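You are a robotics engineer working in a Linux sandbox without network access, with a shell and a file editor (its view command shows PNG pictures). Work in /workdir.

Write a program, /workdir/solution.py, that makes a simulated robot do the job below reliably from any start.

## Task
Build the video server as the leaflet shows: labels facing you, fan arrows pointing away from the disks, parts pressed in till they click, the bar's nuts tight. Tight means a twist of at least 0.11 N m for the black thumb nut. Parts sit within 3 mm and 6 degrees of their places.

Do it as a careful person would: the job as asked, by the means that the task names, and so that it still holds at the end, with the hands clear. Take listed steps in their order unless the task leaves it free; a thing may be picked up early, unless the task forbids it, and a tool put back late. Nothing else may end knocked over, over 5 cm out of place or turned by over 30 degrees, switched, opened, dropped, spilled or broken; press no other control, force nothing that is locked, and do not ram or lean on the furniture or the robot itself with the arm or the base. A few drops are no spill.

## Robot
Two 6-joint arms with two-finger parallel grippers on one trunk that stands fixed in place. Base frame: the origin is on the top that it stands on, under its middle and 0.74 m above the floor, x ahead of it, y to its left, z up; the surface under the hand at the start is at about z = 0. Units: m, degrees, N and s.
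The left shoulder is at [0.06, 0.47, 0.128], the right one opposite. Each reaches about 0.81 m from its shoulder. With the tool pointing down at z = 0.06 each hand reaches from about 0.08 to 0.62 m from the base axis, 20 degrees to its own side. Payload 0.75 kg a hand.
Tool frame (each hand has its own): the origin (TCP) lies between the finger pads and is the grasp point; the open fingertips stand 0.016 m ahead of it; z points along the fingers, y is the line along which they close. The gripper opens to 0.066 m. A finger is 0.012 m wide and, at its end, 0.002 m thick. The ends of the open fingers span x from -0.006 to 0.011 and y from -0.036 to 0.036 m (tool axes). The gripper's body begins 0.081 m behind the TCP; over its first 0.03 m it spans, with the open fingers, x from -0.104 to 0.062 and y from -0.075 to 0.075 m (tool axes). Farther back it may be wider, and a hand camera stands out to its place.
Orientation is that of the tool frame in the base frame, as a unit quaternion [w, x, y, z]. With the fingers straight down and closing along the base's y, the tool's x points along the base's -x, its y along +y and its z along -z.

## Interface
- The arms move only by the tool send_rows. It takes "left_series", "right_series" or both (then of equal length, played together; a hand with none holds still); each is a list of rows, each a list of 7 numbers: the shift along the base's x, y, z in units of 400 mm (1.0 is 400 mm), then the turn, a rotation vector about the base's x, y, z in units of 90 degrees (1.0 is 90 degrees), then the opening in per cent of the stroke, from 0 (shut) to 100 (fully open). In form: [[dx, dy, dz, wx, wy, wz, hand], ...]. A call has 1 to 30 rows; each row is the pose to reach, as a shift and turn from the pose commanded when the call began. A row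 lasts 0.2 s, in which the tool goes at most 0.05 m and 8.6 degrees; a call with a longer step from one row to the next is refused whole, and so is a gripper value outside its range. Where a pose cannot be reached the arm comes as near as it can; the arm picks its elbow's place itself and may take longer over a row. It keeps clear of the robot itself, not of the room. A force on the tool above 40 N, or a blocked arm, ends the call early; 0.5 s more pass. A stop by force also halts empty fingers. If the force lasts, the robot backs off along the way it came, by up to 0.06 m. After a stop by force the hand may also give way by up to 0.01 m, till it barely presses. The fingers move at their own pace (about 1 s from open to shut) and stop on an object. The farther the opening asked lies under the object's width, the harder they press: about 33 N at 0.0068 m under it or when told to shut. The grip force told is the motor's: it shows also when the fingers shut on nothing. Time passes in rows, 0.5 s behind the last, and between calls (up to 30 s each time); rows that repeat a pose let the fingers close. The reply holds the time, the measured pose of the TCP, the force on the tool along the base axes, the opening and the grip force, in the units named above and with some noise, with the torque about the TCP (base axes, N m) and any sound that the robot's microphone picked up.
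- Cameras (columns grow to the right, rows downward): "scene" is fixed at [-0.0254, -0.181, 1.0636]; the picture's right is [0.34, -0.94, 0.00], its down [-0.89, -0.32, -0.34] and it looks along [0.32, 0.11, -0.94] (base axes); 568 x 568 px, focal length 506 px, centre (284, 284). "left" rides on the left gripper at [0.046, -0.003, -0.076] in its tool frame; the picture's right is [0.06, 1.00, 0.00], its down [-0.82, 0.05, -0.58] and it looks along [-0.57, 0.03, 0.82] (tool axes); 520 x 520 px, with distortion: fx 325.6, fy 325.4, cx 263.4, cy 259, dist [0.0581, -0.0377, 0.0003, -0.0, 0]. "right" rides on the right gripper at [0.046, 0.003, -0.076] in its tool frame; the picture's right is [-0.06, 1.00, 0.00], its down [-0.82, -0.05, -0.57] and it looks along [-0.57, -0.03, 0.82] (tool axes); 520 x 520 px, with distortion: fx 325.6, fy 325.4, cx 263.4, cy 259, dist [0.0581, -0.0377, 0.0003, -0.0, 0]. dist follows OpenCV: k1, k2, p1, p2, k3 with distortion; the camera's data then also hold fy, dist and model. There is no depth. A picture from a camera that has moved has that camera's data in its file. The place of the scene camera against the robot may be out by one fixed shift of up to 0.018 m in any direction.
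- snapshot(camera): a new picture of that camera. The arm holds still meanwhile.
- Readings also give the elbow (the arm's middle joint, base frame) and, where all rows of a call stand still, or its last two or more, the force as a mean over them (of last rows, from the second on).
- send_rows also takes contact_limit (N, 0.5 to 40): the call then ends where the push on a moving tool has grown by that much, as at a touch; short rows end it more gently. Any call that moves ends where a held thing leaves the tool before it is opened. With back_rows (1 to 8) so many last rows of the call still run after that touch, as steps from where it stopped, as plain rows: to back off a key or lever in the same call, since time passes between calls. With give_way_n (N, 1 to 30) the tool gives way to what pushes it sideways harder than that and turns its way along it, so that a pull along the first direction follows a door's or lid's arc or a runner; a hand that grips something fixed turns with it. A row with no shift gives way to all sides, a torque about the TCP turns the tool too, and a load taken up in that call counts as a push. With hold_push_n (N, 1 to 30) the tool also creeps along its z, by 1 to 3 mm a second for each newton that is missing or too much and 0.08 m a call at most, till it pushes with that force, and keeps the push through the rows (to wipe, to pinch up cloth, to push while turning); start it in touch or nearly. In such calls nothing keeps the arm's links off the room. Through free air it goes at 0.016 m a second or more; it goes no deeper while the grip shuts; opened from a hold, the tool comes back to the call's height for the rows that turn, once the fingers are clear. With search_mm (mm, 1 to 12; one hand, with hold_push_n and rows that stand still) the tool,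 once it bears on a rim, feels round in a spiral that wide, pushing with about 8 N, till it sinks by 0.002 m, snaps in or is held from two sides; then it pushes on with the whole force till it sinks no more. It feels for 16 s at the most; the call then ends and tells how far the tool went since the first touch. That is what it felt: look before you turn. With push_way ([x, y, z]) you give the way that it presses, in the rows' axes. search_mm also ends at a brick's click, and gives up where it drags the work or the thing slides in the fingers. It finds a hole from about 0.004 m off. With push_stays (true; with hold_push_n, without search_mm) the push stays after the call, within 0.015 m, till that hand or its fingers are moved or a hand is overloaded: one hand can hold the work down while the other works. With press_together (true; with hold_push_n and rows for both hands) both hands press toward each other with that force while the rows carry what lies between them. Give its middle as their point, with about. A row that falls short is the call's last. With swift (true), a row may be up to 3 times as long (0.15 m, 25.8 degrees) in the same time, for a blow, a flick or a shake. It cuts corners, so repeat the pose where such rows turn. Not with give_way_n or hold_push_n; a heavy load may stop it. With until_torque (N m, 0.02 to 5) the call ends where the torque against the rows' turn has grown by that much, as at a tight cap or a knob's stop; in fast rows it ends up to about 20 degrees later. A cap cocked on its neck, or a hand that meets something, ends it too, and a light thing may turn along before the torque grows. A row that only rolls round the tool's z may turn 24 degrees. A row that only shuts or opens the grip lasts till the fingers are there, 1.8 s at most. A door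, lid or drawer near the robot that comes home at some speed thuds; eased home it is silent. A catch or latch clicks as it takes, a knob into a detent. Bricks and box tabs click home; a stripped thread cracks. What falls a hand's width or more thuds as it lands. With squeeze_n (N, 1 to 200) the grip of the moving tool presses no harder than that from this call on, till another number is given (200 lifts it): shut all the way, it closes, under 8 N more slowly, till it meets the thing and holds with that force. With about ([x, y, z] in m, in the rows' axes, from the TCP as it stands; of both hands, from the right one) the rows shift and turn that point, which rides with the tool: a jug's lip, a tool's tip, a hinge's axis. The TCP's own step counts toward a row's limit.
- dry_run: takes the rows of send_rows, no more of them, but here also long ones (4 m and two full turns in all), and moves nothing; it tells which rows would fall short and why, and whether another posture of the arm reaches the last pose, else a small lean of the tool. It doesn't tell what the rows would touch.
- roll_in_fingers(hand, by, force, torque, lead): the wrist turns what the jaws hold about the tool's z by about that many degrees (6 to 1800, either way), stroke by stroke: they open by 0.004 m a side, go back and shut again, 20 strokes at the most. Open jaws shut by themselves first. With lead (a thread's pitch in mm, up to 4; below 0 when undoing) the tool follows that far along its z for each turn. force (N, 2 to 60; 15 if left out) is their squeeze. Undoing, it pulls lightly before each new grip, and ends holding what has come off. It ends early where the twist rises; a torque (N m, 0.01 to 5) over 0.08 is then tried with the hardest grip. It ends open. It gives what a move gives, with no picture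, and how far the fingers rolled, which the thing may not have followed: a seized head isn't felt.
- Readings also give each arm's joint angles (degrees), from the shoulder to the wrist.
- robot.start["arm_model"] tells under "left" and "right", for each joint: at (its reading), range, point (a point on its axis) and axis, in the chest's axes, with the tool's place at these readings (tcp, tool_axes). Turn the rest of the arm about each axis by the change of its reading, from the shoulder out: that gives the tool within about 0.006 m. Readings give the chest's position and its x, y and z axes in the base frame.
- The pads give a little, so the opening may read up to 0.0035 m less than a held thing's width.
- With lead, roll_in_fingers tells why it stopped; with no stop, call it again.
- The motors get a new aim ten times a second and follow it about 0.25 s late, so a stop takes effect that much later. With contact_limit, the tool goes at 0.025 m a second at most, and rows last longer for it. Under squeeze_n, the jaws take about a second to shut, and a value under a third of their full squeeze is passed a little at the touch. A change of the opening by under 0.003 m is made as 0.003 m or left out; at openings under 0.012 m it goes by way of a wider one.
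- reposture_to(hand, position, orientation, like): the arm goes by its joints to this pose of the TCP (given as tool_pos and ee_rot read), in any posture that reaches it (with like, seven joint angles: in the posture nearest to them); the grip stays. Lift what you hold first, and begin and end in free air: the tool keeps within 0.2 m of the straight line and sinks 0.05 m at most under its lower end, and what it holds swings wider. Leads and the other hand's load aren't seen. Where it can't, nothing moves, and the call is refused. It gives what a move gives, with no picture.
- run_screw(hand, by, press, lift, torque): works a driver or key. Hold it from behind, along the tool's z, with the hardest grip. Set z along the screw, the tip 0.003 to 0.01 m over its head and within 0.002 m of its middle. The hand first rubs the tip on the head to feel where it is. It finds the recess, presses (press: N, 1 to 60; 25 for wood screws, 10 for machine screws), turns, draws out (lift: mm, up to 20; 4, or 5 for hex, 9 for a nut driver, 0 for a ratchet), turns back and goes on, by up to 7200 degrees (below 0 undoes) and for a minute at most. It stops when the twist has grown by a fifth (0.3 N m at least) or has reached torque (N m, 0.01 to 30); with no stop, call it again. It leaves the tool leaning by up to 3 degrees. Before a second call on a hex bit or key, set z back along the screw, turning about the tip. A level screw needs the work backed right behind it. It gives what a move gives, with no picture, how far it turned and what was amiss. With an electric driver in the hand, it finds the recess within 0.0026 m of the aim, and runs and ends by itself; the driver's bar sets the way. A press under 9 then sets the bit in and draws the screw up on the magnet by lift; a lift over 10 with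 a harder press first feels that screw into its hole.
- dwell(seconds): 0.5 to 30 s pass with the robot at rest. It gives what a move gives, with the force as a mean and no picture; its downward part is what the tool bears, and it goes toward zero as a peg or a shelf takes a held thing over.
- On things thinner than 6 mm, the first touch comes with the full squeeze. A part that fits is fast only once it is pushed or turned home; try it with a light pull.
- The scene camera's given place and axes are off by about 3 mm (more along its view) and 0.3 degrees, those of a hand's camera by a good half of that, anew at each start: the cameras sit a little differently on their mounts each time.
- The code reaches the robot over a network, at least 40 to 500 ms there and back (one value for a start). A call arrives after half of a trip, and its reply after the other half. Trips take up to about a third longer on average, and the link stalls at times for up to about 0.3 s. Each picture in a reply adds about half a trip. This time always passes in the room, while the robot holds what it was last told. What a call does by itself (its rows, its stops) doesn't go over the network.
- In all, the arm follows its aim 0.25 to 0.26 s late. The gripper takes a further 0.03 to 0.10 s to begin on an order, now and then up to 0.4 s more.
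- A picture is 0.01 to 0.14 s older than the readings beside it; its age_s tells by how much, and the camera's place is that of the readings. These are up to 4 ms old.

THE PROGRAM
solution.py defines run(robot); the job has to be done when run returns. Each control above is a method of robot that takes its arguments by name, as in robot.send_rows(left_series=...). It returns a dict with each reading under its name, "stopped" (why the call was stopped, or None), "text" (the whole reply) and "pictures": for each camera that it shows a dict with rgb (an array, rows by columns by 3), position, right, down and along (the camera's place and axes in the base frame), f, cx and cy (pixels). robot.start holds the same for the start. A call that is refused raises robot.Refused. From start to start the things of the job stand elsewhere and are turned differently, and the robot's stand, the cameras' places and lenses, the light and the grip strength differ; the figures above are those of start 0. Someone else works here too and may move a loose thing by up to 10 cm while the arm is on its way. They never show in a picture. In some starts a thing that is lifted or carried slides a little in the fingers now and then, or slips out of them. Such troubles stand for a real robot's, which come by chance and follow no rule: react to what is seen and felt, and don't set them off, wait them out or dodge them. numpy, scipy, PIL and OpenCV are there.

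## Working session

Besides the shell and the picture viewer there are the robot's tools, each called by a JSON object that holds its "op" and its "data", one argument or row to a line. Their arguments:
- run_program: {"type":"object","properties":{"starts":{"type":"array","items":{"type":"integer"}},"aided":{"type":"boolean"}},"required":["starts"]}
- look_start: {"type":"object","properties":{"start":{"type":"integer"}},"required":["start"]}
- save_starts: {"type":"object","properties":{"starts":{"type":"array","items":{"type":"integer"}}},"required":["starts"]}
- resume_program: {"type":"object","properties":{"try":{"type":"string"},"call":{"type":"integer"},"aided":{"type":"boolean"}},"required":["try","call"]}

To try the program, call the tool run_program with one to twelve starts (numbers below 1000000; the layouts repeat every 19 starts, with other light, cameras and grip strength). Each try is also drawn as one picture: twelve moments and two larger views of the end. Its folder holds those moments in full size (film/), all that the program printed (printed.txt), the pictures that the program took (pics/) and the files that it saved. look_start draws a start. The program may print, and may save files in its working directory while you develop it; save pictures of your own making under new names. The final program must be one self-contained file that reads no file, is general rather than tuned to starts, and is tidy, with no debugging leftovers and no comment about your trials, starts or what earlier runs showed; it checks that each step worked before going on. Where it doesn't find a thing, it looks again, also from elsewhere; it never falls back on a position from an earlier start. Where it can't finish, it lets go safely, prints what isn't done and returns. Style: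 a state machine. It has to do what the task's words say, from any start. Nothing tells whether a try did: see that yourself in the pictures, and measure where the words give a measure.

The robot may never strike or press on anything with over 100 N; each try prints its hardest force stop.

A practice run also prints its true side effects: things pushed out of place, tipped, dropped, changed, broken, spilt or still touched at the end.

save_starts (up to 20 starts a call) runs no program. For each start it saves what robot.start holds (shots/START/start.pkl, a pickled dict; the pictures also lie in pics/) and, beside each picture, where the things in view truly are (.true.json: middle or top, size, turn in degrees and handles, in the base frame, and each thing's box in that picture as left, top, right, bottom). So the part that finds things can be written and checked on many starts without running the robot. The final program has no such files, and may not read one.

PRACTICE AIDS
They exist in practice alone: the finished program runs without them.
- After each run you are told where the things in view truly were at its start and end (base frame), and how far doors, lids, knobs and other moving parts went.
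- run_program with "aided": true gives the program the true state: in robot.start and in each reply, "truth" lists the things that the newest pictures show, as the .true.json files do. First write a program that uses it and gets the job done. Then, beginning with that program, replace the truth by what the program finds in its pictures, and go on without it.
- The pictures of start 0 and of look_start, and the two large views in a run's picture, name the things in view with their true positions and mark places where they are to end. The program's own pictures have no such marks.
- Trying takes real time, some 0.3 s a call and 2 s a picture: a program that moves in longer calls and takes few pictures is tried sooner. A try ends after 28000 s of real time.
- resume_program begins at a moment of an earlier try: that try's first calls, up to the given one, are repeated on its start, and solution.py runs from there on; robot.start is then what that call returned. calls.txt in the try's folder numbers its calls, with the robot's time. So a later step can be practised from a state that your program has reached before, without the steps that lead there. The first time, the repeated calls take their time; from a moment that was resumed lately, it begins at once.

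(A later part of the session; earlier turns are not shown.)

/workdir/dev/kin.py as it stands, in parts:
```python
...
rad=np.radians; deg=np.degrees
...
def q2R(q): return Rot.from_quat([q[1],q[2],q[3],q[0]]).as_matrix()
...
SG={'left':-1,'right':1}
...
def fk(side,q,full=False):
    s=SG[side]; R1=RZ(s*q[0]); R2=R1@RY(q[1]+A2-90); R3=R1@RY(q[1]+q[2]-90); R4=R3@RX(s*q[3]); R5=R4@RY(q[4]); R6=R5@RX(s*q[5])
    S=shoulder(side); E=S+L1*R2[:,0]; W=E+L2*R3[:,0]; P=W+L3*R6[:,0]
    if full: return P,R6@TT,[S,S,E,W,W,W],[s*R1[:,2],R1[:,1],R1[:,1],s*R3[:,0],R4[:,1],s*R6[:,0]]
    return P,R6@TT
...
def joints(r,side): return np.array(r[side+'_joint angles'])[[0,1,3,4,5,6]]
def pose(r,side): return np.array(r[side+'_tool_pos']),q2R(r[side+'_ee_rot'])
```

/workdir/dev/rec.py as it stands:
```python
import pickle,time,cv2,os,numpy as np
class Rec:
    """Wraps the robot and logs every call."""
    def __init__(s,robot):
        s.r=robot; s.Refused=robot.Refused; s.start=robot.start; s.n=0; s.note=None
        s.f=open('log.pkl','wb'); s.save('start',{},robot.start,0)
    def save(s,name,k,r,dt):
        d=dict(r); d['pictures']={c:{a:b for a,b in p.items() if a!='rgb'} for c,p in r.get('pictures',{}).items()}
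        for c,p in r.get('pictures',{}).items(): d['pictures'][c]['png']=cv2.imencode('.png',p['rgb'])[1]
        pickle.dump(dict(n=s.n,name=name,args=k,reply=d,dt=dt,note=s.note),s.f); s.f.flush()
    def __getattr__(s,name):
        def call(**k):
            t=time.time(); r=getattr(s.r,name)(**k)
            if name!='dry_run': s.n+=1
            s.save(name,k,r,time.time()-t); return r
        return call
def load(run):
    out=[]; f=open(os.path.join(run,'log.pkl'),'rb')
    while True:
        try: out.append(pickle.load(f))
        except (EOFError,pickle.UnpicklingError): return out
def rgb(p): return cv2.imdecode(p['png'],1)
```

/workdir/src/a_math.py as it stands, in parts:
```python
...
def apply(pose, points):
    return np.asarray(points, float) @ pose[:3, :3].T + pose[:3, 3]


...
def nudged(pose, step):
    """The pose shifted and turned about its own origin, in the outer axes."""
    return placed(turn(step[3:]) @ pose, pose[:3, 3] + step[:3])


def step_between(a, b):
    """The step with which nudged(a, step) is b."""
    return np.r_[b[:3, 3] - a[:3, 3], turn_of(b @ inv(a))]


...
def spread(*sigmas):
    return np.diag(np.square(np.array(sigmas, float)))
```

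View /workdir/v/a.png

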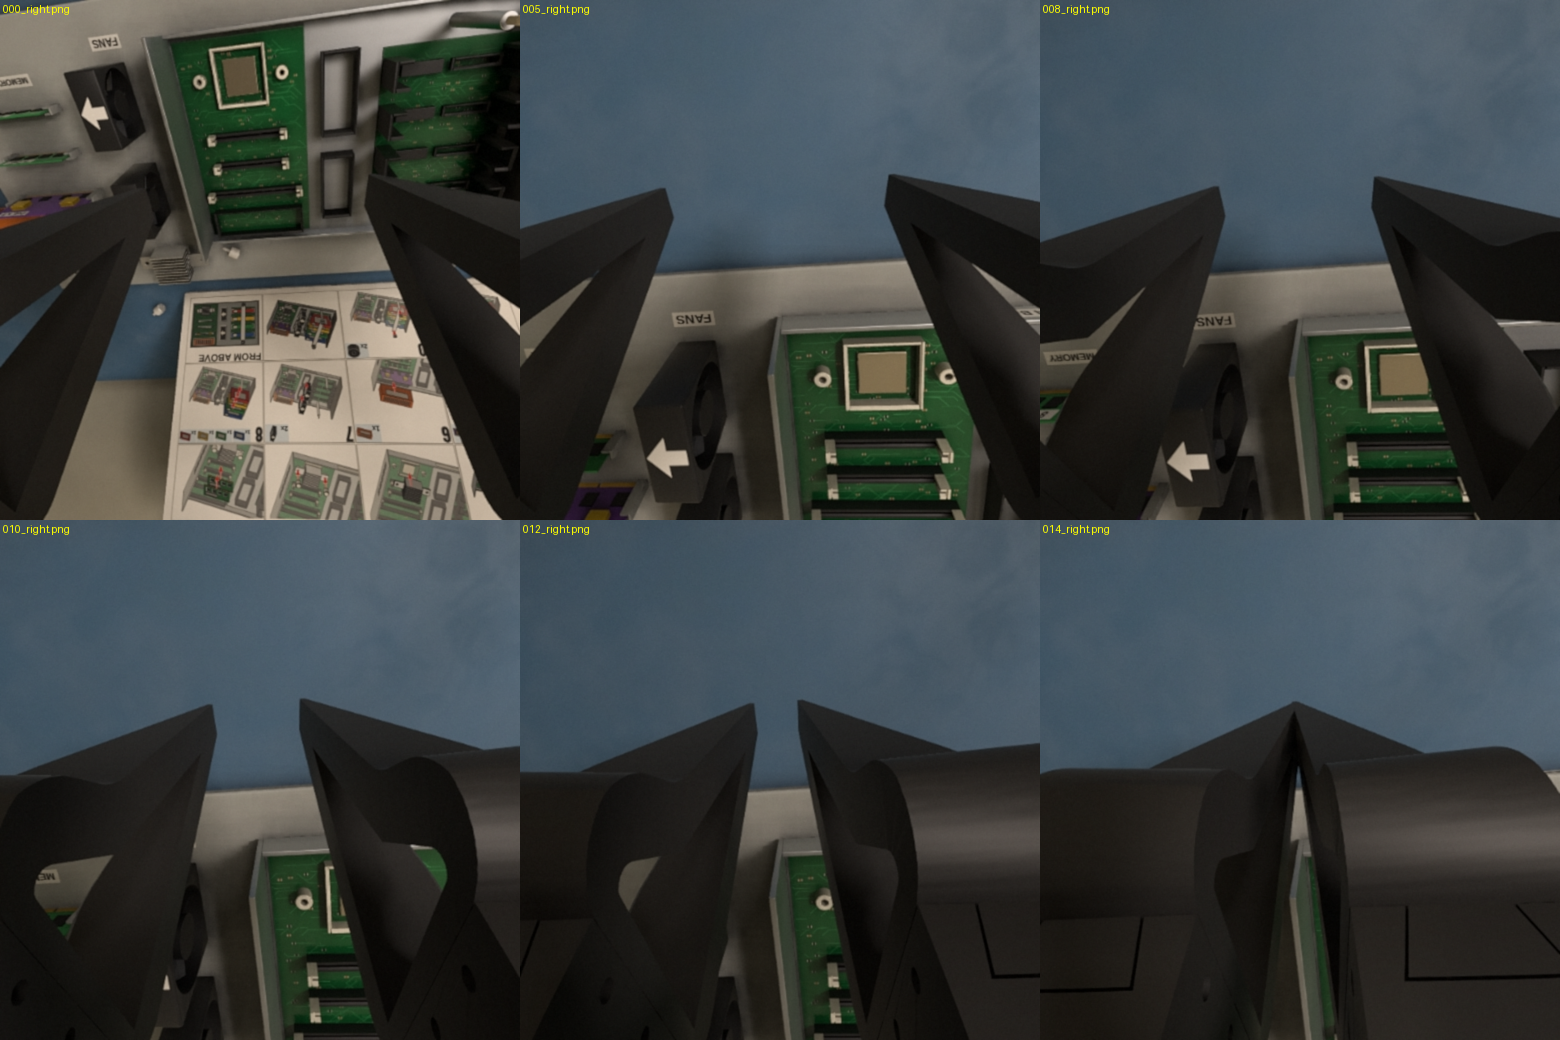

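View /workdir/v/b.png

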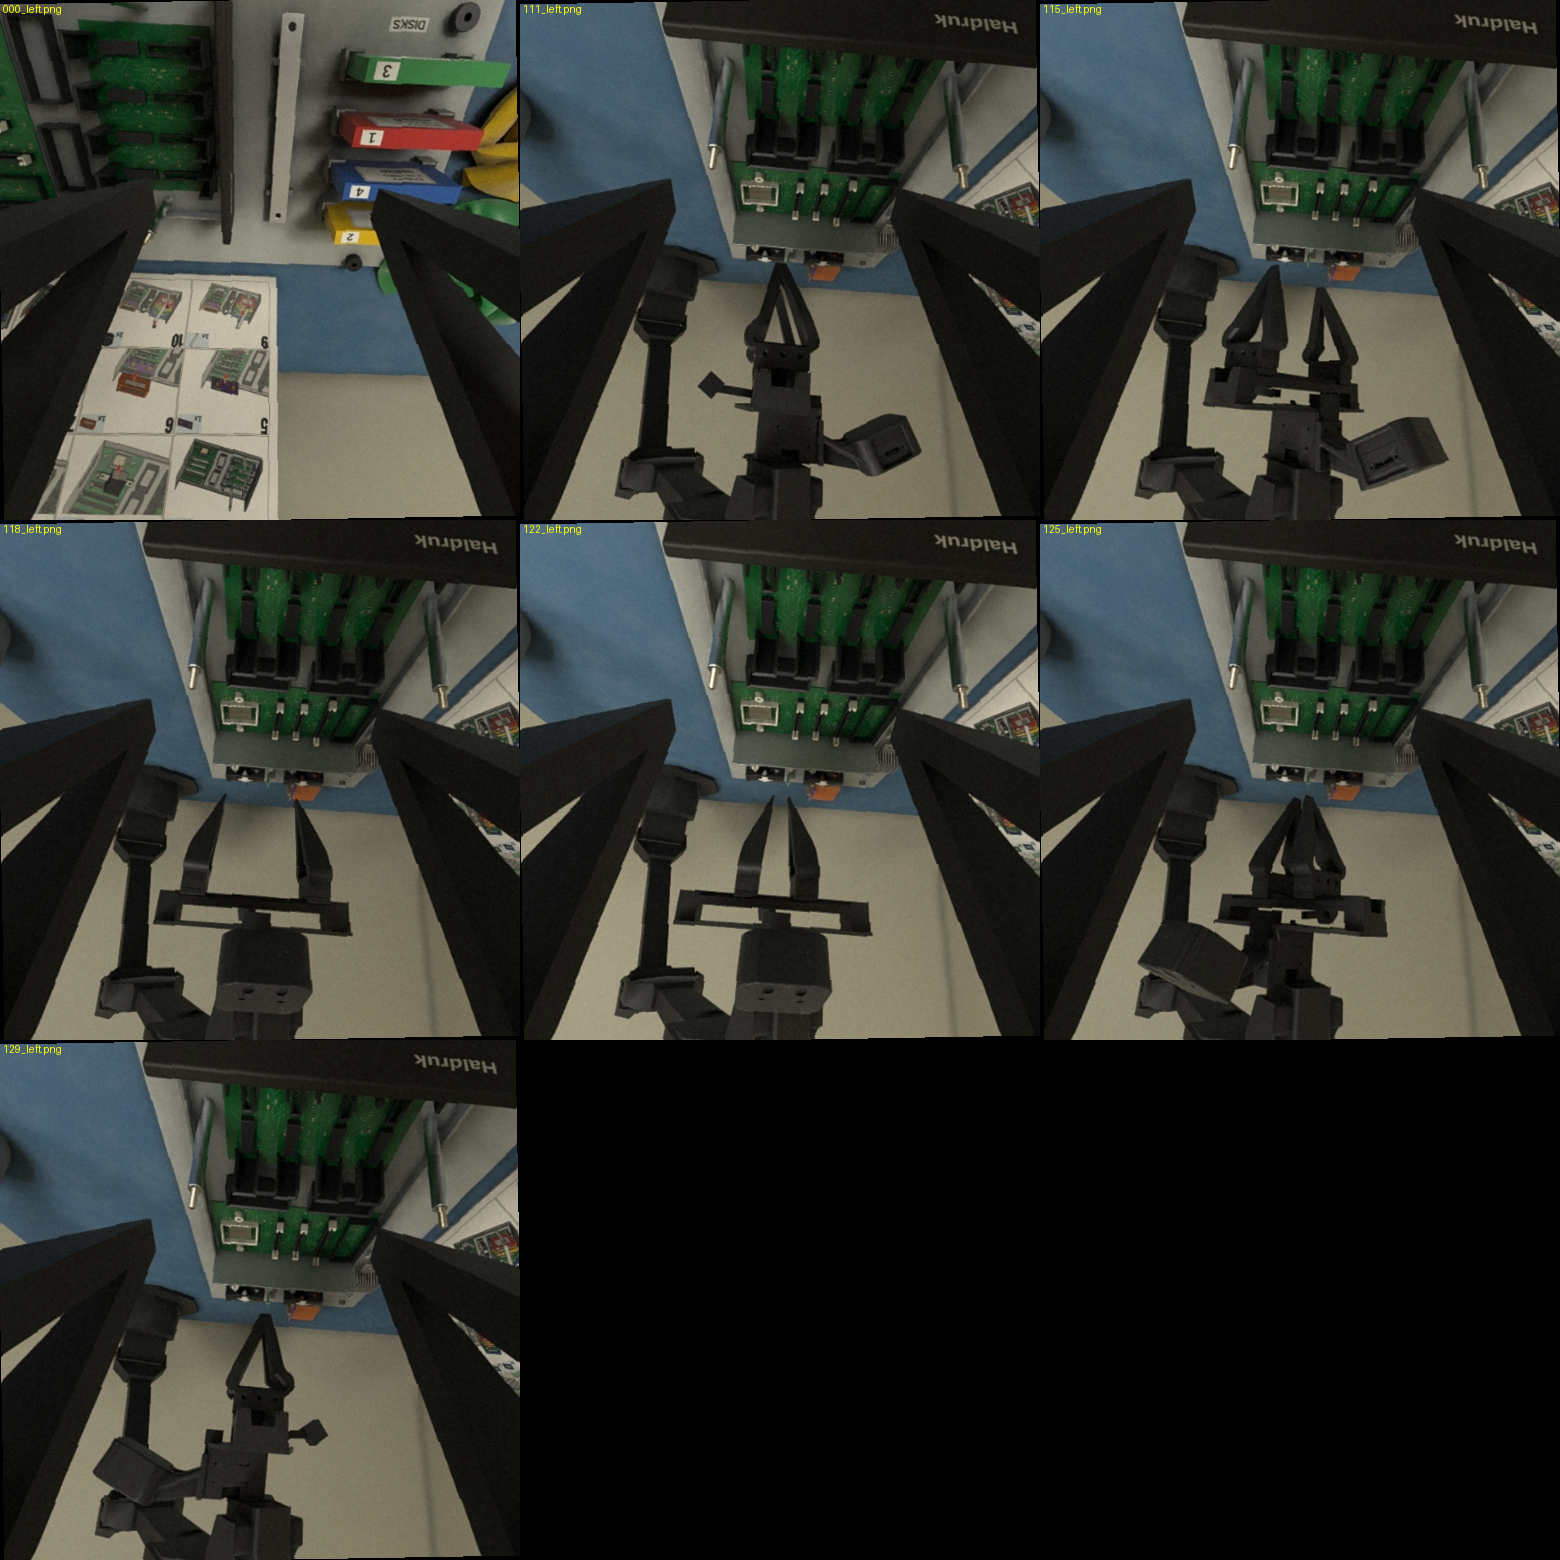

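```bash
cd /workdir; cat > /tmp/t.py <<'E'
import sys,pickle,json,glob; sys.path.insert(0,'dev')
from kin import *
from rec import *
np.set_printoptions(suppress=True,precision=5,linewidth=170)
L=load('runs/005_start1')
print({k:v for k,v in L[5]['reply']['pictures']['right'].items() if k!='png'}); print(L[4]['reply'])
for s in range(19):
    r=pickle.load(open(f'shots/{s}/start.pkl','rb'))
    T={}
    for f in glob.glob(f'shots/{s}/pics/*.true.json'):
        for t in json.load(open(f))['things']: T[(t['name'],tuple(t['centre']))]=t
    bar=[t for t in T.values() if 'bar' in t['name']][0]['centre']; o=np.array([bar[0]-.01,bar[1]-.205,0])
    e=[np.linalg.norm(fk(sd,joints(r,sd))[0]-pose(r,sd)[0])*1e3 for sd in SG]
    print(s,o[:2],np.round(e,1),' | '.join('%s %d,%d,%d y%d t%d'%(t['name'].split()[-1],*np.round((np.array(t['centre'])-o)*1e3),t['yaw'],t['tilt']) for t in sorted(T.values(),key=lambda t:t['name']) if t['name'].split()[-1] in('fan','nut','pin','sink') or t['name']=='power module'))
print([t for t in T.values() if 'chassis' in t['name'] or 'leaf' in t['name']], set(t['name'] for t in T.values()))
E
python3 /tmp/t.py
```

```text
{'position': array([ 0.1404, -0.1481,  0.1954]), 'right': array([ 0.0559,  0.9984, -0.0123]), 'down': array([ 0.9605, -0.0505,  0.2736]), 'along': array([ 0.2725, -0.0271, -0.9617]), 'f': 325.6, 'cx': 263.4, 'cy': 259.0, 'fy': 325.4, 'dist': array([ 0.0581, -0.0377,  0.0003, -0.    ,  0.    ]), 'model': 'radial', 'age_s': 0.046}
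{'stopped': None, 'text': "time_s: 4.9\nleft_tool_pos: [0.2997, 0.2503, 0.2195]\nleft_ee_rot: [-0.004, -0.002, 1.0, 0.001]\nleft_ft_force: [7.4, -7.7, 3.8]\nleft_mean force: [6.88, -6.75, 3.05]\nleft_moment: [0.24, 0.1, 0.05]\nleft_width: 0.066\nleft_finger_force: 0.1\nleft_joint angles: [42.3, -6.2, 0.0, 98.8, 0.2, 87.8, 42.5]\nleft_elbow: [0.08, 0.452, 0.433]\nright_tool_pos: [0.1591, -0.1515, 0.1077]\nright_ee_rot: [-0.167, 0.0, 0.986, 0.004]\nright_ft_force: [0.7, 1.0, 4.9]\nright_mean force: [0.95, 1.7, 5.38]\nright_moment: [-0.34, 0.08, 0.17]\nright_width: 0.066\nright_finger_force: 0.0\nright_joint angles: [62.5, 4.9, 0.0, 109.9, 17.9, 74.7, 56.2]\nright_elbow: [0.0989, -0.395, 0.4219]\nright joints allow a turn about the tool's z of: [110.0, -230.0]\nchest position: [0.0, 0.0001, 0.1279]\nchest axes: [[1.0, 0.0, 0.0], [0.0, 1.0, 0.0], [0.0, 0.0, 1.0]]", 'time_s': 4.9, 'left_tool_pos': [0.2997, 0.2503, 0.2195], 'left_ee_rot': [-0.004, -0.002, 1.0, 0.001], 'left_ft_force': [7.4, -7.7, 3.8], 'left_mean force': [6.88, -6.75, 3.05], 'left_moment': [0.24, 0.1, 0.05], 'left_width': 0.066, 'left_finger_force': 0.1, 'left_joint angles': [42.3, -6.2, 0.0, 98.8, 0.2, 87.8, 42.5], 'left_elbow': [0.08, 0.452, 0.433], 'right_tool_pos': [0.1591, -0.1515, 0.1077], 'right_ee_rot': [-0.167, 0.0, 0.986, 0.004], 'right_ft_force': [0.7, 1.0, 4.9], 'right_mean force': [0.95, 1.7, 5.38], 'right_moment': [-0.34, 0.08, 0.17], 'right_width': 0.066, 'right_finger_force': 0.0, 'right_joint angles': [62.5, 4.9, 0.0, 109.9, 17.9, 74.7, 56.2], 'right_elbow': [0.0989, -0.395, 0.4219], "right joints allow a turn about the tool's z of": [110.0, -230.0], 'chest position': [0.0, 0.0001, 0.1279], 'chest axes': [[1.0, 0.0, 0.0], [0.0, 1.0, 0.0], [0.0, 0.0, 1.0]], 'pictures': {}}
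0 [ 0.285 -0.02 ] [0.5 0.8] nut 154,-3,14 y-28 t0 | nut 274,266,6 y-2 t0 | fan -72,-386,19 y-90 t104 | fan 274,-331,13 y64 t90 | sink 130,-205,22 y-90 t0 | module 155,-459,13 y-112 t90 | pin 199,-279,7 y161 t90 | pin 146,-125,15 y-70 t90
1 [ 0.335 -0.02 ] [0.5 0.3] nut 160,304,14 y5 t0 | nut -86,347,14 y-69 t0 | fan -55,-205,38 y-90 t0 | fan 35,-205,38 y-90 t0 | sink 130,-205,22 y-90 t0 | module 66,-364,21 y-89 t90 | pin 121,-131,15 y-34 t90 | pin 222,-258,7 y-51 t90
2 [0.335 0.03 ] [0.7 0.8] nut 133,318,15 y12 t0 | nut 137,145,15 y-26 t0 | fan -139,-2,19 y-180 t102 | fan -124,-365,21 y-179 t90 | sink 130,-205,23 y-90 t0 | module 86,-435,13 y66 t90 | pin 236,-278,7 y64 t90
3 [0.335 0.03 ] [0.2 0.5] nut -231,290,6 y-134 t0 | nut 132,176,14 y85 t0 | fan 285,-280,13 y-9 t90 | fan 35,-205,38 y-90 t0 | sink 130,-205,22 y-90 t0 | module 86,-423,17 y-47 t93 | pin 127,14,15 y-45 t90 | pin -53,-420,7 y131 t90
4 [0.335 0.03 ] [0.5 0.5] nut 249,271,6 y130 t0 | nut 132,59,14 y132 t0 | fan 198,-254,18 y0 t96 | fan 35,-205,38 y-90 t0 | sink 129,-205,22 y-90 t0 | module -93,-448,13 y-151 t90 | pin -113,-355,15 y-25 t90 | pin 91,-363,15 y-51 t90
5 [0.285 0.03 ] [0.4 0.4] nut 208,301,6 y143 t0 | nut 244,260,6 y-83 t0 | fan 37,-413,17 y-90 t93 | fan 252,-283,13 y-99 t90 | sink 130,-205,22 y-90 t0 | module -211,-353,13 y-2 t90 | pin 134,-58,15 y-98 t90
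6 [ 0.335 -0.02 ] [0.6 0.2] nut 141,180,14 y-13 t0 | nut 245,359,6 y140 t0 | fan 261,-365,13 y-29 t90 | fan -119,-413,17 y-90 t92 | sink 130,-205,22 y-90 t0 | module 126,-376,21 y10 t90 | pin 280,-278,7 y15 t90 | pin 149,-100,15 y-160 t90
7 [0.335 0.03 ] [0.3 0.4] nut 264,274,6 y-10 t0 | nut 168,208,14 y-176 t0 | fan -121,-376,21 y-129 t90 | fan 138,62,21 y-166 t90 | sink 148,-205,22 y-94 t0 | module 284,-267,13 y96 t90 | pin 96,-411,7 y156 t90 | pin -34,-419,7 y-27 t90
8 [0.335 0.03 ] [0.5 0.6] nut 164,148,14 y93 t0 | nut 294,211,6 y6 t0 | fan -55,-205,38 y-90 t0 | fan -112,-373,21 y-124 t90 | sink 128,-238,22 y-111 t0 | module -15,-409,13 y7 t90 | pin 108,-442,7 y141 t90 | pin -245,-192,7 y175 t90
9 [ 0.335 -0.07 ] [0.4 0.4] nut 145,310,14 y-10 t0 | nut 253,308,6 y-80 t0 | fan -88,-370,21 y-105 t90 | fan 30,-440,13 y150 t90 | sink 146,-191,22 y-73 t0 | module 139,-11,21 y-89 t90 | pin 85,-321,15 y-137 t90 | pin 169,-316,15 y106 t90
10 [ 0.335 -0.02 ] [0.4 0.4] nut 251,260,6 y134 t0 | nut 131,319,14 y-33 t0 | fan -55,-205,38 y-90 t0 | fan -78,-389,19 y-90 t94 | sink 151,-144,22 y-91 t0 | module 125,-417,17 y-151 t85
11 [ 0.284 -0.02 ] [0.3 0.2] nut -99,349,14 y-177 t0 | nut 130,166,14 y93 t0 | fan 254,-360,13 y40 t90 | fan 85,-456,13 y8 t90 | sink 130,-205,22 y-90 t0 | module -208,-293,13 y143 t90 | pin 233,-434,7 y140 t90 | pin -111,-355,15 y-14 t90
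12 [ 0.335 -0.02 ] [0.7 0.2] nut 124,314,14 y65 t0 | nut -201,205,6 y-161 t0 | fan 269,-332,13 y122 t90 | fan -15,-462,13 y37 t90 | sink 130,-205,22 y-90 t0 | module 82,-310,31 y-90 t0
13 [0.285 0.03 ] [0.8 0.7] nut 129,114,14 y75 t0 | nut 127,296,14 y-41 t0 | fan -55,-205,38 y-90 t0 | fan 99,-356,21 y-119 t90 | sink 112,-265,22 y96 t0 | module 298,-311,13 y-118 t90 | pin 132,-92,15 y71 t90
14 [ 0.285 -0.02 ] [0.2 0.7] nut 162,195,14 y-144 t0 | nut 163,59,14 y130 t0 | fan -55,-205,38 y-90 t0 | fan 35,-205,38 y-90 t0 | sink 130,-205,22 y-90 t0 | module 87,-397,19 y93 t90 | pin 128,-45,15 y-69 t90 | pin 281,-259,7 y-74 t90
15 [0.285 0.03 ] [0.3 0.3] nut 292,279,6 y98 t0 | fan 174,-437,13 y59 t90 | fan 35,-205,39 y-90 t0 | sink 130,-205,23 y-90 t0 | module 255,-311,13 y-79 t90 | pin 136,-109,15 y50 t90
16 [ 0.285 -0.02 ] [0.5 0.1] nut -90,360,14 y123 t0 | nut 212,248,6 y162 t0 | fan 100,-464,13 y-103 t90 | fan 35,-205,38 y-90 t0 | sink 150,-225,22 y105 t0 | module 253,-307,13 y-118 t90 | pin 162,-69,15 y-75 t91 | pin -76,-332,15 y-24 t90
17 [0.285 0.03 ] [0.3 0.5] nut 128,166,14 y43 t0 | nut 282,246,6 y58 t0 | fan -55,-205,38 y-90 t0 | fan 224,-415,13 y-82 t90 | sink 129,-205,22 y-90 t0 | module 238,-275,13 y51 t90 | pin 117,-469,7 y-141 t90
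18 [ 0.285 -0.02 ] [0.6 0.5] nut -111,332,14 y133 t0 | nut 139,172,14 y-179 t0 | fan 59,-404,17 y-90 t92 | fan 161,-105,21 y-179 t90 | sink 130,-205,22 y-90 t0 | module 217,-324,13 y119 t90 | pin -66,-395,6 y-59 t90 | pin 174,-410,7 y-104 t90
[] {'camera power card', 'green disk drive', 'red disk drive', 'case fan', 'disk clamp bar', 'yellow disk drive', 'blue disk drive', 'power module', 'push pin', 'black thumb nut', 'memory module', 'heat sink'}
```

```bash
cd /workdir; cat > src/e_kinematics.py <<'E'
# ----------------------------------------------------------------------------
# An arm's kinematics, and its calibration against the kit
# ----------------------------------------------------------------------------

def spin(axis, angles):
    """Rotation matrices about a main axis, for any array of angles."""
    c, s = np.cos(rad(angles)), np.sin(rad(angles))
    i, j = (axis + 1) % 3, (axis + 2) % 3
    matrices = np.zeros(np.shape(angles) + (3, 3))
    matrices[..., axis, axis] = 1
    matrices[..., i, i], matrices[..., j, j], matrices[..., j, i], matrices[..., i, j] = c, c, s, -s
    return matrices


class Chain:
    """The six joints of one arm, in the robot's base frame. All methods take arrays."""

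    UPPER, FORE, HAND, CRANK = 305.85, 300.0, 199.7, 11.227
    LOW, HIGH = np.array([-175, -104, 2, -175, 10, -175.0]), np.array([175, 70, 178, 175, 126, 175.0])
    TO_TOOL = ry(90)[:3, :3]

    def __init__(self, side):
        self.sign = 1 if side == "right" else -1
        self.shoulder = np.array([60.0, -470.0 * self.sign, 128.0])

    def links(self, q):
        """The tool's pose, and a point and the direction of each joint's axis."""
        q, sign = np.moveaxis(q, -1, 0), self.sign
        waist = spin(2, sign * q[0])
        upper, fore = waist @ spin(1, q[1] + self.CRANK - 90), waist @ spin(1, q[1] + q[2] - 90)
        rolled = fore @ spin(0, sign * q[3])
        hand = rolled @ spin(1, q[4]) @ spin(0, sign * q[5])
        elbow = self.shoulder + self.UPPER * upper[..., 0]
        wrist = elbow + self.FORE * fore[..., 0]
        pose = np.zeros(q.shape[1:] + (4, 4))
        pose[..., :3, :3], pose[..., :3, 3], pose[..., 3, 3] = hand @ self.TO_TOOL, wrist + self.HAND * hand[..., 0], 1
        shoulder = np.broadcast_to(self.shoulder, elbow.shape)
        points = np.stack([shoulder, shoulder, elbow, wrist, wrist, wrist], -2)
        axes = np.stack([sign * waist[..., 2], waist[..., 1], waist[..., 1],
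                         sign * fore[..., 0], rolled[..., 1], sign * hand[..., 0]], -2)
        return pose, points, axes

    def tool(self, q):
        return self.links(q)[0]

    def jacobian(self, q, point):
        """The step of a frame at this point of the hand for a degree of each joint."""
        _, points, axes = self.links(q)
        return np.c_[rad(np.cross(axes, point - points)), axes].T

    def joints(self, pose):
        """Joint angles for a tool pose; not a number where it is out of reach."""
        wrist = pose[..., :3, 3] - self.HAND * pose[..., :3, 2] - self.shoulder
        heading = deg(np.arctan2(wrist[..., 1], wrist[..., 0]))
        cosine = ((wrist ** 2).sum(-1) - self.UPPER ** 2 - self.FORE ** 2) / (2 * self.UPPER * self.FORE)
        bend = np.arccos(np.where(np.abs(cosine) <= 1, cosine, np.nan))
        rise = np.arctan2(wrist[..., 2], np.hypot(wrist[..., 0], wrist[..., 1]))
        rise = rise + np.arctan2(self.FORE * np.sin(bend), self.UPPER + self.FORE * np.cos(bend))
        lean, bend = 90 - deg(rise) - self.CRANK, deg(bend) + self.CRANK
        fore = spin(2, heading) @ spin(1, lean + bend - 90)
        m = np.swapaxes(fore, -1, -2) @ pose[..., :3, :3] @ self.TO_TOOL.T
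        roll, twist = deg(np.arctan2(m[..., 1, 0], -m[..., 2, 0])), deg(np.arctan2(m[..., 0, 1], m[..., 0, 2]))
        return np.stack([self.sign * heading, lean, bend, self.sign * roll,
                         deg(np.arccos(np.clip(m[..., 0, 0], -1, 1))), self.sign * twist], -1)


class Calibration:
    """Where an arm truly is: its base in the kit's frame, the offsets of its joints and
    the place of its camera, fitted to all sightings of the kit and of the fingertips."""

    PRIOR = spread(40, 40, 2, 0.3, 0.3, 5, *[2.5] * 6, 2, 2, 2, 0.25, 0.25, 0.25)
    SCATTER = spread(0.3, 0.3, 0.3, 0.07, 0.07, 0.07)

    def __init__(self, chain, base, mount):
        self.chain, self.first_base, self.first_mount = chain, base, mount
        self.sightings, self.tip_sightings = [], []
        self.values, self.covariance = np.zeros(18), self.PRIOR
        self.update(0)

    def tool(self, q):
        return self.base @ self.chain.tool(q + self.offsets)

    def joints(self, pose):
        return self.chain.joints(inv(self.base) @ pose) - self.offsets

    def camera(self, q):
        """The camera's pose, and its steps for changes of the fitted values."""
        tool = self.tool(q)
        pose = tool @ self.mount
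        by_base = np.eye(6)
        by_base[:3, 3:] = rad(np.cross(np.eye(3), pose[:3, 3] - self.base[:3, 3])).T
        by_joints = self.chain.jacobian(q + self.offsets, apply(inv(self.base), pose[:3, 3]))
        return pose, np.c_[by_base, np.kron(np.eye(2), self.base[:3, :3]) @ by_joints,
                           np.kron(np.eye(2), tool[:3, :3])]

    def doubt(self, q):
        jacobian = self.camera(q)[1]
        return jacobian @ self.covariance @ jacobian.T + self.SCATTER

    def add(self, q, camera, information):
        information = information @ inv(np.eye(6) + self.SCATTER @ information)
        self.sightings.append((q, camera, information))
        self.update(2)

    def add_tips(self, mount, information):
        self.tip_sightings.append((mount, information))
        self.update(2)

    def update(self, rounds):
        for k in range(rounds + 1):
            self.base, self.offsets = nudged(self.first_base, self.values[:6]), self.values[6:12]
            self.mount = nudged(self.first_mount, self.values[12:])
            if k == rounds:
                return
            terms = [(step_between(self.mount, mount), np.eye(18)[12:], information)
                     for mount, information in self.tip_sightings]
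            for q, camera, information in self.sightings:
                pose, jacobian = self.camera(q)
                terms.append((step_between(pose, camera), jacobian, information))
            stiffness = inv(self.PRIOR)
            pull = -stiffness @ self.values
            for miss, jacobian, information in terms:
                if k or len(terms) > 6:
                    information = information / (1 + miss @ information @ miss / 40)
                stiffness += jacobian.T @ information @ jacobian
                pull += jacobian.T @ information @ miss
            self.covariance = inv(stiffness)
            self.values = self.values + self.covariance @ pull


E
cat > /tmp/t.py <<'E'
import sys; sys.path.insert(0,'dev')
exec(open('dev/lib.py').read())
from rec import *
import kin
ch=Chain('right')
def rpose(r,s):
    T=np.eye(4); T[:3,:3]=kin.q2R(r[s+'_ee_rot']); T[:3,3]=np.array(r[s+'_tool_pos'])*1e3; return T
for run in ('005_start1','005_start12'):
    L=load('runs/'+run); A=[];B=[];tags=[]
    for c in L:
        if c['name']=='send_rows' and c['note'][0]=='right' and c['note'][2] in('loop','rand','fingers','look') and not c['reply']['stopped']:
            r=c['reply']; T=rpose(r,'right'); q=ch.joints(T); C=np.eye(4); C[:3,:3]=c['note'][1][1]; C[:3,3]=c['note'][1][0]*1e3
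            lag=ch.joints(C)-q; J=ch.jacobian(q,T[:3,3]); tau=deg(J[:3].T)*1e-3@r['right_ft_force']+J[3:].T@r['right_moment']
            if c['note'][2] in ('loop','rand'): A.append(rad(lag));B.append(tau)
    A=np.array(A);B=np.array(B)
    for j in range(6):
        p=np.polyfit(A[:,j],B[:,j],1); print(run,j,'kp %.1f off %.2f (%.2f deg) corr %.2f'%(p[0],p[1],deg(p[1]/p[0]),np.corrcoef(A[:,j],B[:,j])[0,1]),'tau range',B[:,j].min().round(2),B[:,j].max().round(2))
    for c in L:
        if c['name']=='send_rows' and c['note'][2]=='touch':
            r=c['reply']; T=rpose(r,'right'); q=ch.joints(T); C=np.eye(4); C[:3,:3]=c['note'][1][1]; C[:3,3]=c['note'][1][0]*1e3
            lag=ch.joints(C)-q; J=ch.jacobian(q,T[:3,3]); tau=deg(J[:3].T)*1e-3@r['right_ft_force']+J[3:].T@r['right_moment']
            print(C[2,3].round(1),T[:3,3],lag,tau,r['right_ft_force'],bool(r['stopped']))
E
python3 /tmp/t.py
```

```text
005_start1 0 kp -23.2 off -0.14 (0.34 deg) corr -0.37 tau range -0.44 0.54
005_start1 1 kp -56.6 off 1.21 (-1.22 deg) corr -0.48 tau range -1.36 2.36
005_start1 2 kp -271.1 off -3.31 (0.70 deg) corr -0.90 tau range -4.13 3.91
005_start1 3 kp -28.1 off 0.15 (-0.31 deg) corr -0.62 tau range -0.38 0.5
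005_start1 4 kp 60.7 off -0.12 (-0.12 deg) corr 0.24 tau range -2.51 2.35
005_start1 5 kp -2.5 off -0.02 (0.45 deg) corr -0.21 tau range -0.09 0.11
40.0 [ 140.1 -202.3   42.5] [-0.13  0.63 -0.15  0.51 -0.61 -0.44] [ 0.2  -0.03 -3.29 -0.1  -1.89 -0.09] [2.6, 10.1, -2.4] False
-10.0 [ 139.6 -203.8   37.2] [ -0.12   7.98   2.2    0.47 -10.2   -0.54] [ 0.06  1.08 -0.24 -0.03 -1.01 -0.01] [0.8, 3.3, -6.2] True
30.0 [ 138.9 -206.4   74.3] [-0.17  6.6   2.88  0.54 -9.83 -0.57] [ 0.04  1.8   1.64 -0.09 -0.19 -0.04] [0.0, 0.0, -7.2] False
-10.0 [ 140.2 -199.4   16.7] [-0.17  4.23  1.65  0.35 -5.93 -0.54] [-0.17  0.12 -0.1   0.03 -0.42  0.05] [0.5, 0.2, -1.8] True
30.0 [ 139.  -203.8   51. ] [-0.11  2.42  2.2   0.22 -6.48 -0.47] [ 0.04  1.72  1.36 -0.05 -0.29  0.  ] [-0.1, 0.2, -7.0] False
20.0 [ 139.5 -200.8   20.6] [-0.12  0.05  0.09  0.13 -0.47 -0.33] [ 0.2  -1.24 -1.52  0.   -0.1  -0.04] [0.0, 2.0, 4.7] False
15.0 [ 139.8 -200.2   16.5] [-0.1   0.09  0.28  0.13 -0.7  -0.3 ] [ 0.33 -3.1  -2.63  0.07  0.21 -0.08] [-0.5, 1.4, 12.1] False
10.0 [ 139.8 -200.2   16.3] [-0.07  0.9   0.5   0.09 -1.63 -0.25] [ 0.14 -7.63 -4.01  0.05  1.71 -0.11] [-1.5, -4.7, 31.6] False
5.0 [ 139.7 -201.2   16.6] [-0.06  1.85  0.69  0.14 -2.87 -0.27] [-0.23  0.35  2.07 -0.1   1.31 -0.01] [-0.7, -5.4, 1.7] True
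0.0 [ 139.7 -201.    16.6] [-0.12  2.72  0.9   0.24 -3.8  -0.3 ] [ 0.43 -3.73 -0.37  0.27  2.   -0.03] [-3.4, -6.5, 18.1] False
-5.0 [ 139.7 -201.    16.5] [-0.13  3.54  1.15  0.24 -4.87 -0.18] [ 0.33 -8.27 -1.83  0.2   3.44 -0.13] [-4.4, -12.4, 37.5] False
-10.0 [ 139.7 -201.    16.6] [-0.13  4.41  1.4   0.24 -5.99 -0.07] [ 0.01 -4.81 -2.29 -0.02  1.35 -0.09] [-0.8, -3.7, 20.7] False
-15.0 [ 139.7 -201.    16.7] [-0.13  5.29  1.62  0.24 -7.1  -0.07] [-0.05 -1.08 -0.02  0.04  0.28  0.  ] [-0.6, -2.6, 4.0] True
25.0 [ 139.2 -203.2   50.7] [-0.12  3.45  2.16  0.26 -6.74 -0.28] [ 0.16  1.72  1.54  0.04 -0.16 -0.02] [-0.6, -0.2, -6.8] False
25.0 [ 140.7 -197.9   28. ] [-0.12  0.18  0.54  0.25 -0.55 -0.17] [ 0.21 -1.21 -1.21  0.15  0.14  0.02] [-0.5, 1.2, 5.1] False
65.0 [ 139.6 -202.7   58.1] [ 0.   -1.07 -0.38  0.13  0.29 -0.07] [ 0.33  1.87  1.72  0.16 -0.14 -0.02] [-1.2, -0.1, -7.3] False
220.0 [ 249.1 -151.3  217.4] [-0.12 -0.08 -0.4   0.19 -0.07 -0.24] [ 0.18  0.66  3.37 -0.    1.82 -0.04] [-5.6, -8.7, -4.9] False
005_start12 0 kp -15.8 off -0.07 (0.27 deg) corr -0.33 tau range -0.46 0.39
005_start12 1 kp -46.9 off 0.85 (-1.03 deg) corr -0.43 tau range -1.34 2.07
005_start12 2 kp -203.4 off -1.98 (0.56 deg) corr -0.77 tau range -3.4 3.2
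005_start12 3 kp -25.6 off 0.17 (-0.38 deg) corr -0.64 tau range -0.39 0.27
005_start12 4 kp 26.3 off -0.29 (-0.63 deg) corr 0.14 tau range -2.18 1.9
005_start12 5 kp -1.1 off -0.01 (0.26 deg) corr -0.10 tau range -0.1 0.09
40.0 [ 142.  -203.4   43.9] [ 0.21  0.87 -0.09  0.69 -0.98 -0.1 ] [ 0.27 -0.12 -2.92 -0.05 -1.61 -0.08] [2.0, 8.8, -1.6] False
-10.0 [ 141.2 -205.4   40.3] [  0.16   8.7    2.11   0.71 -10.65  -0.18] [ 0.2   1.01 -0.21  0.   -0.92 -0.05] [0.4, 3.2, -5.7] True
30.0 [ 141.4 -205.    75.5] [  0.16   6.39   3.38   0.67 -10.08  -0.19] [-0.03  1.63  1.26 -0.16 -0.36 -0.03] [0.4, 0.6, -6.8] False
-10.0 [ 140.7 -201.5   16.5] [ 0.05  4.3   1.51  0.33 -6.21 -0.29] [ 0.06  0.    1.61 -0.03  0.74 -0.03] [-1.6, -4.9, 1.0] True
30.0 [ 139.6 -205.5   49.2] [ 0.1   2.66  1.5   0.25 -5.65 -0.06] [ 0.2   1.53  1.05 -0.02 -0.35 -0.06] [-0.3, 0.8, -6.4] False
20.0 [ 139.5 -200.7   19. ] [-0.18 -0.13 -0.1   0.24  0.04 -0.35] [ 0.19 -1.07 -1.14 -0.06  0.01 -0.09] [0.0, 1.2, 4.2] False
15.0 [ 139.6 -200.4   16.3] [-0.18  0.18  0.12  0.24 -0.48 -0.35] [-0.04 -4.13 -1.4  -0.14  1.36 -0.06] [-1.1, -5.0, 17.9] False
10.0 [ 139.6 -200.4   16.3] [-0.23  1.04  0.32  0.35 -1.41 -0.48] [ 0.25 -8.23 -4.08  0.13  1.86 -0.04] [-2.5, -5.8, 33.9] False
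5.0 [ 139.7 -200.8   16.3] [-0.09  1.94  0.49  0.15 -2.39 -0.08] [ 0.06 -4.27 -0.89 -0.1   1.68 -0.06] [-2.0, -6.8, 19.0] True
0.0 [ 139.8 -200.4   16.4] [-0.25  2.75  0.81  0.46 -3.46 -0.46] [ 0.05 -4.03 -2.02 -0.09  1.05 -0.11] [-0.6, -2.8, 17.2] False
-5.0 [ 139.8 -200.4   16.3] [-0.2   3.69  0.9   0.37 -4.27 -0.35] [-0.32 -8.79 -3.35 -0.13  2.66 -0.08] [-1.4, -9.8, 37.8] False
-10.0 [ 139.8 -200.4   16.4] [-0.2   4.56  1.14  0.37 -5.38 -0.35] [ 0.2  -0.34  0.84  0.03  0.53 -0.02] [-1.6, -3.2, 2.0] True
-15.0 [ 139.8 -200.4   16.4] [-0.2   5.42  1.36  0.37 -6.47 -0.24] [ 0.15 -3.85 -1.48  0.03  1.27 -0.06] [-1.5, -3.9, 17.0] False
25.0 [ 141.  -202.3   46.7] [ 0.13  3.06  1.66  0.35 -5.24  0.15] [ 0.15  1.52  1.23  0.01 -0.23  0.  ] [-0.5, 0.2, -6.2] False
25.0 [ 142.6 -197.7   24.3] [ 0.26 -0.22  0.09  0.22  0.77  0.33] [ 0.47 -1.24 -1.2   0.12  0.11 -0.06] [-1.1, 1.3, 5.1] False
65.0 [ 141.9 -200.5   54.5] [ 0.2  -1.6  -0.61  0.34  1.69  0.12] [-0.11  1.57  0.84 -0.14 -0.52 -0.03] [0.9, 1.3, -6.7] False
220.0 [ 253.4 -150.7  213.7] [ 0.43 -0.11 -1.07  0.14  1.39  0.42] [-0.12  0.03  2.54 -0.17  1.62 -0.02] [-4.4, -8.0, -2.7] False
```

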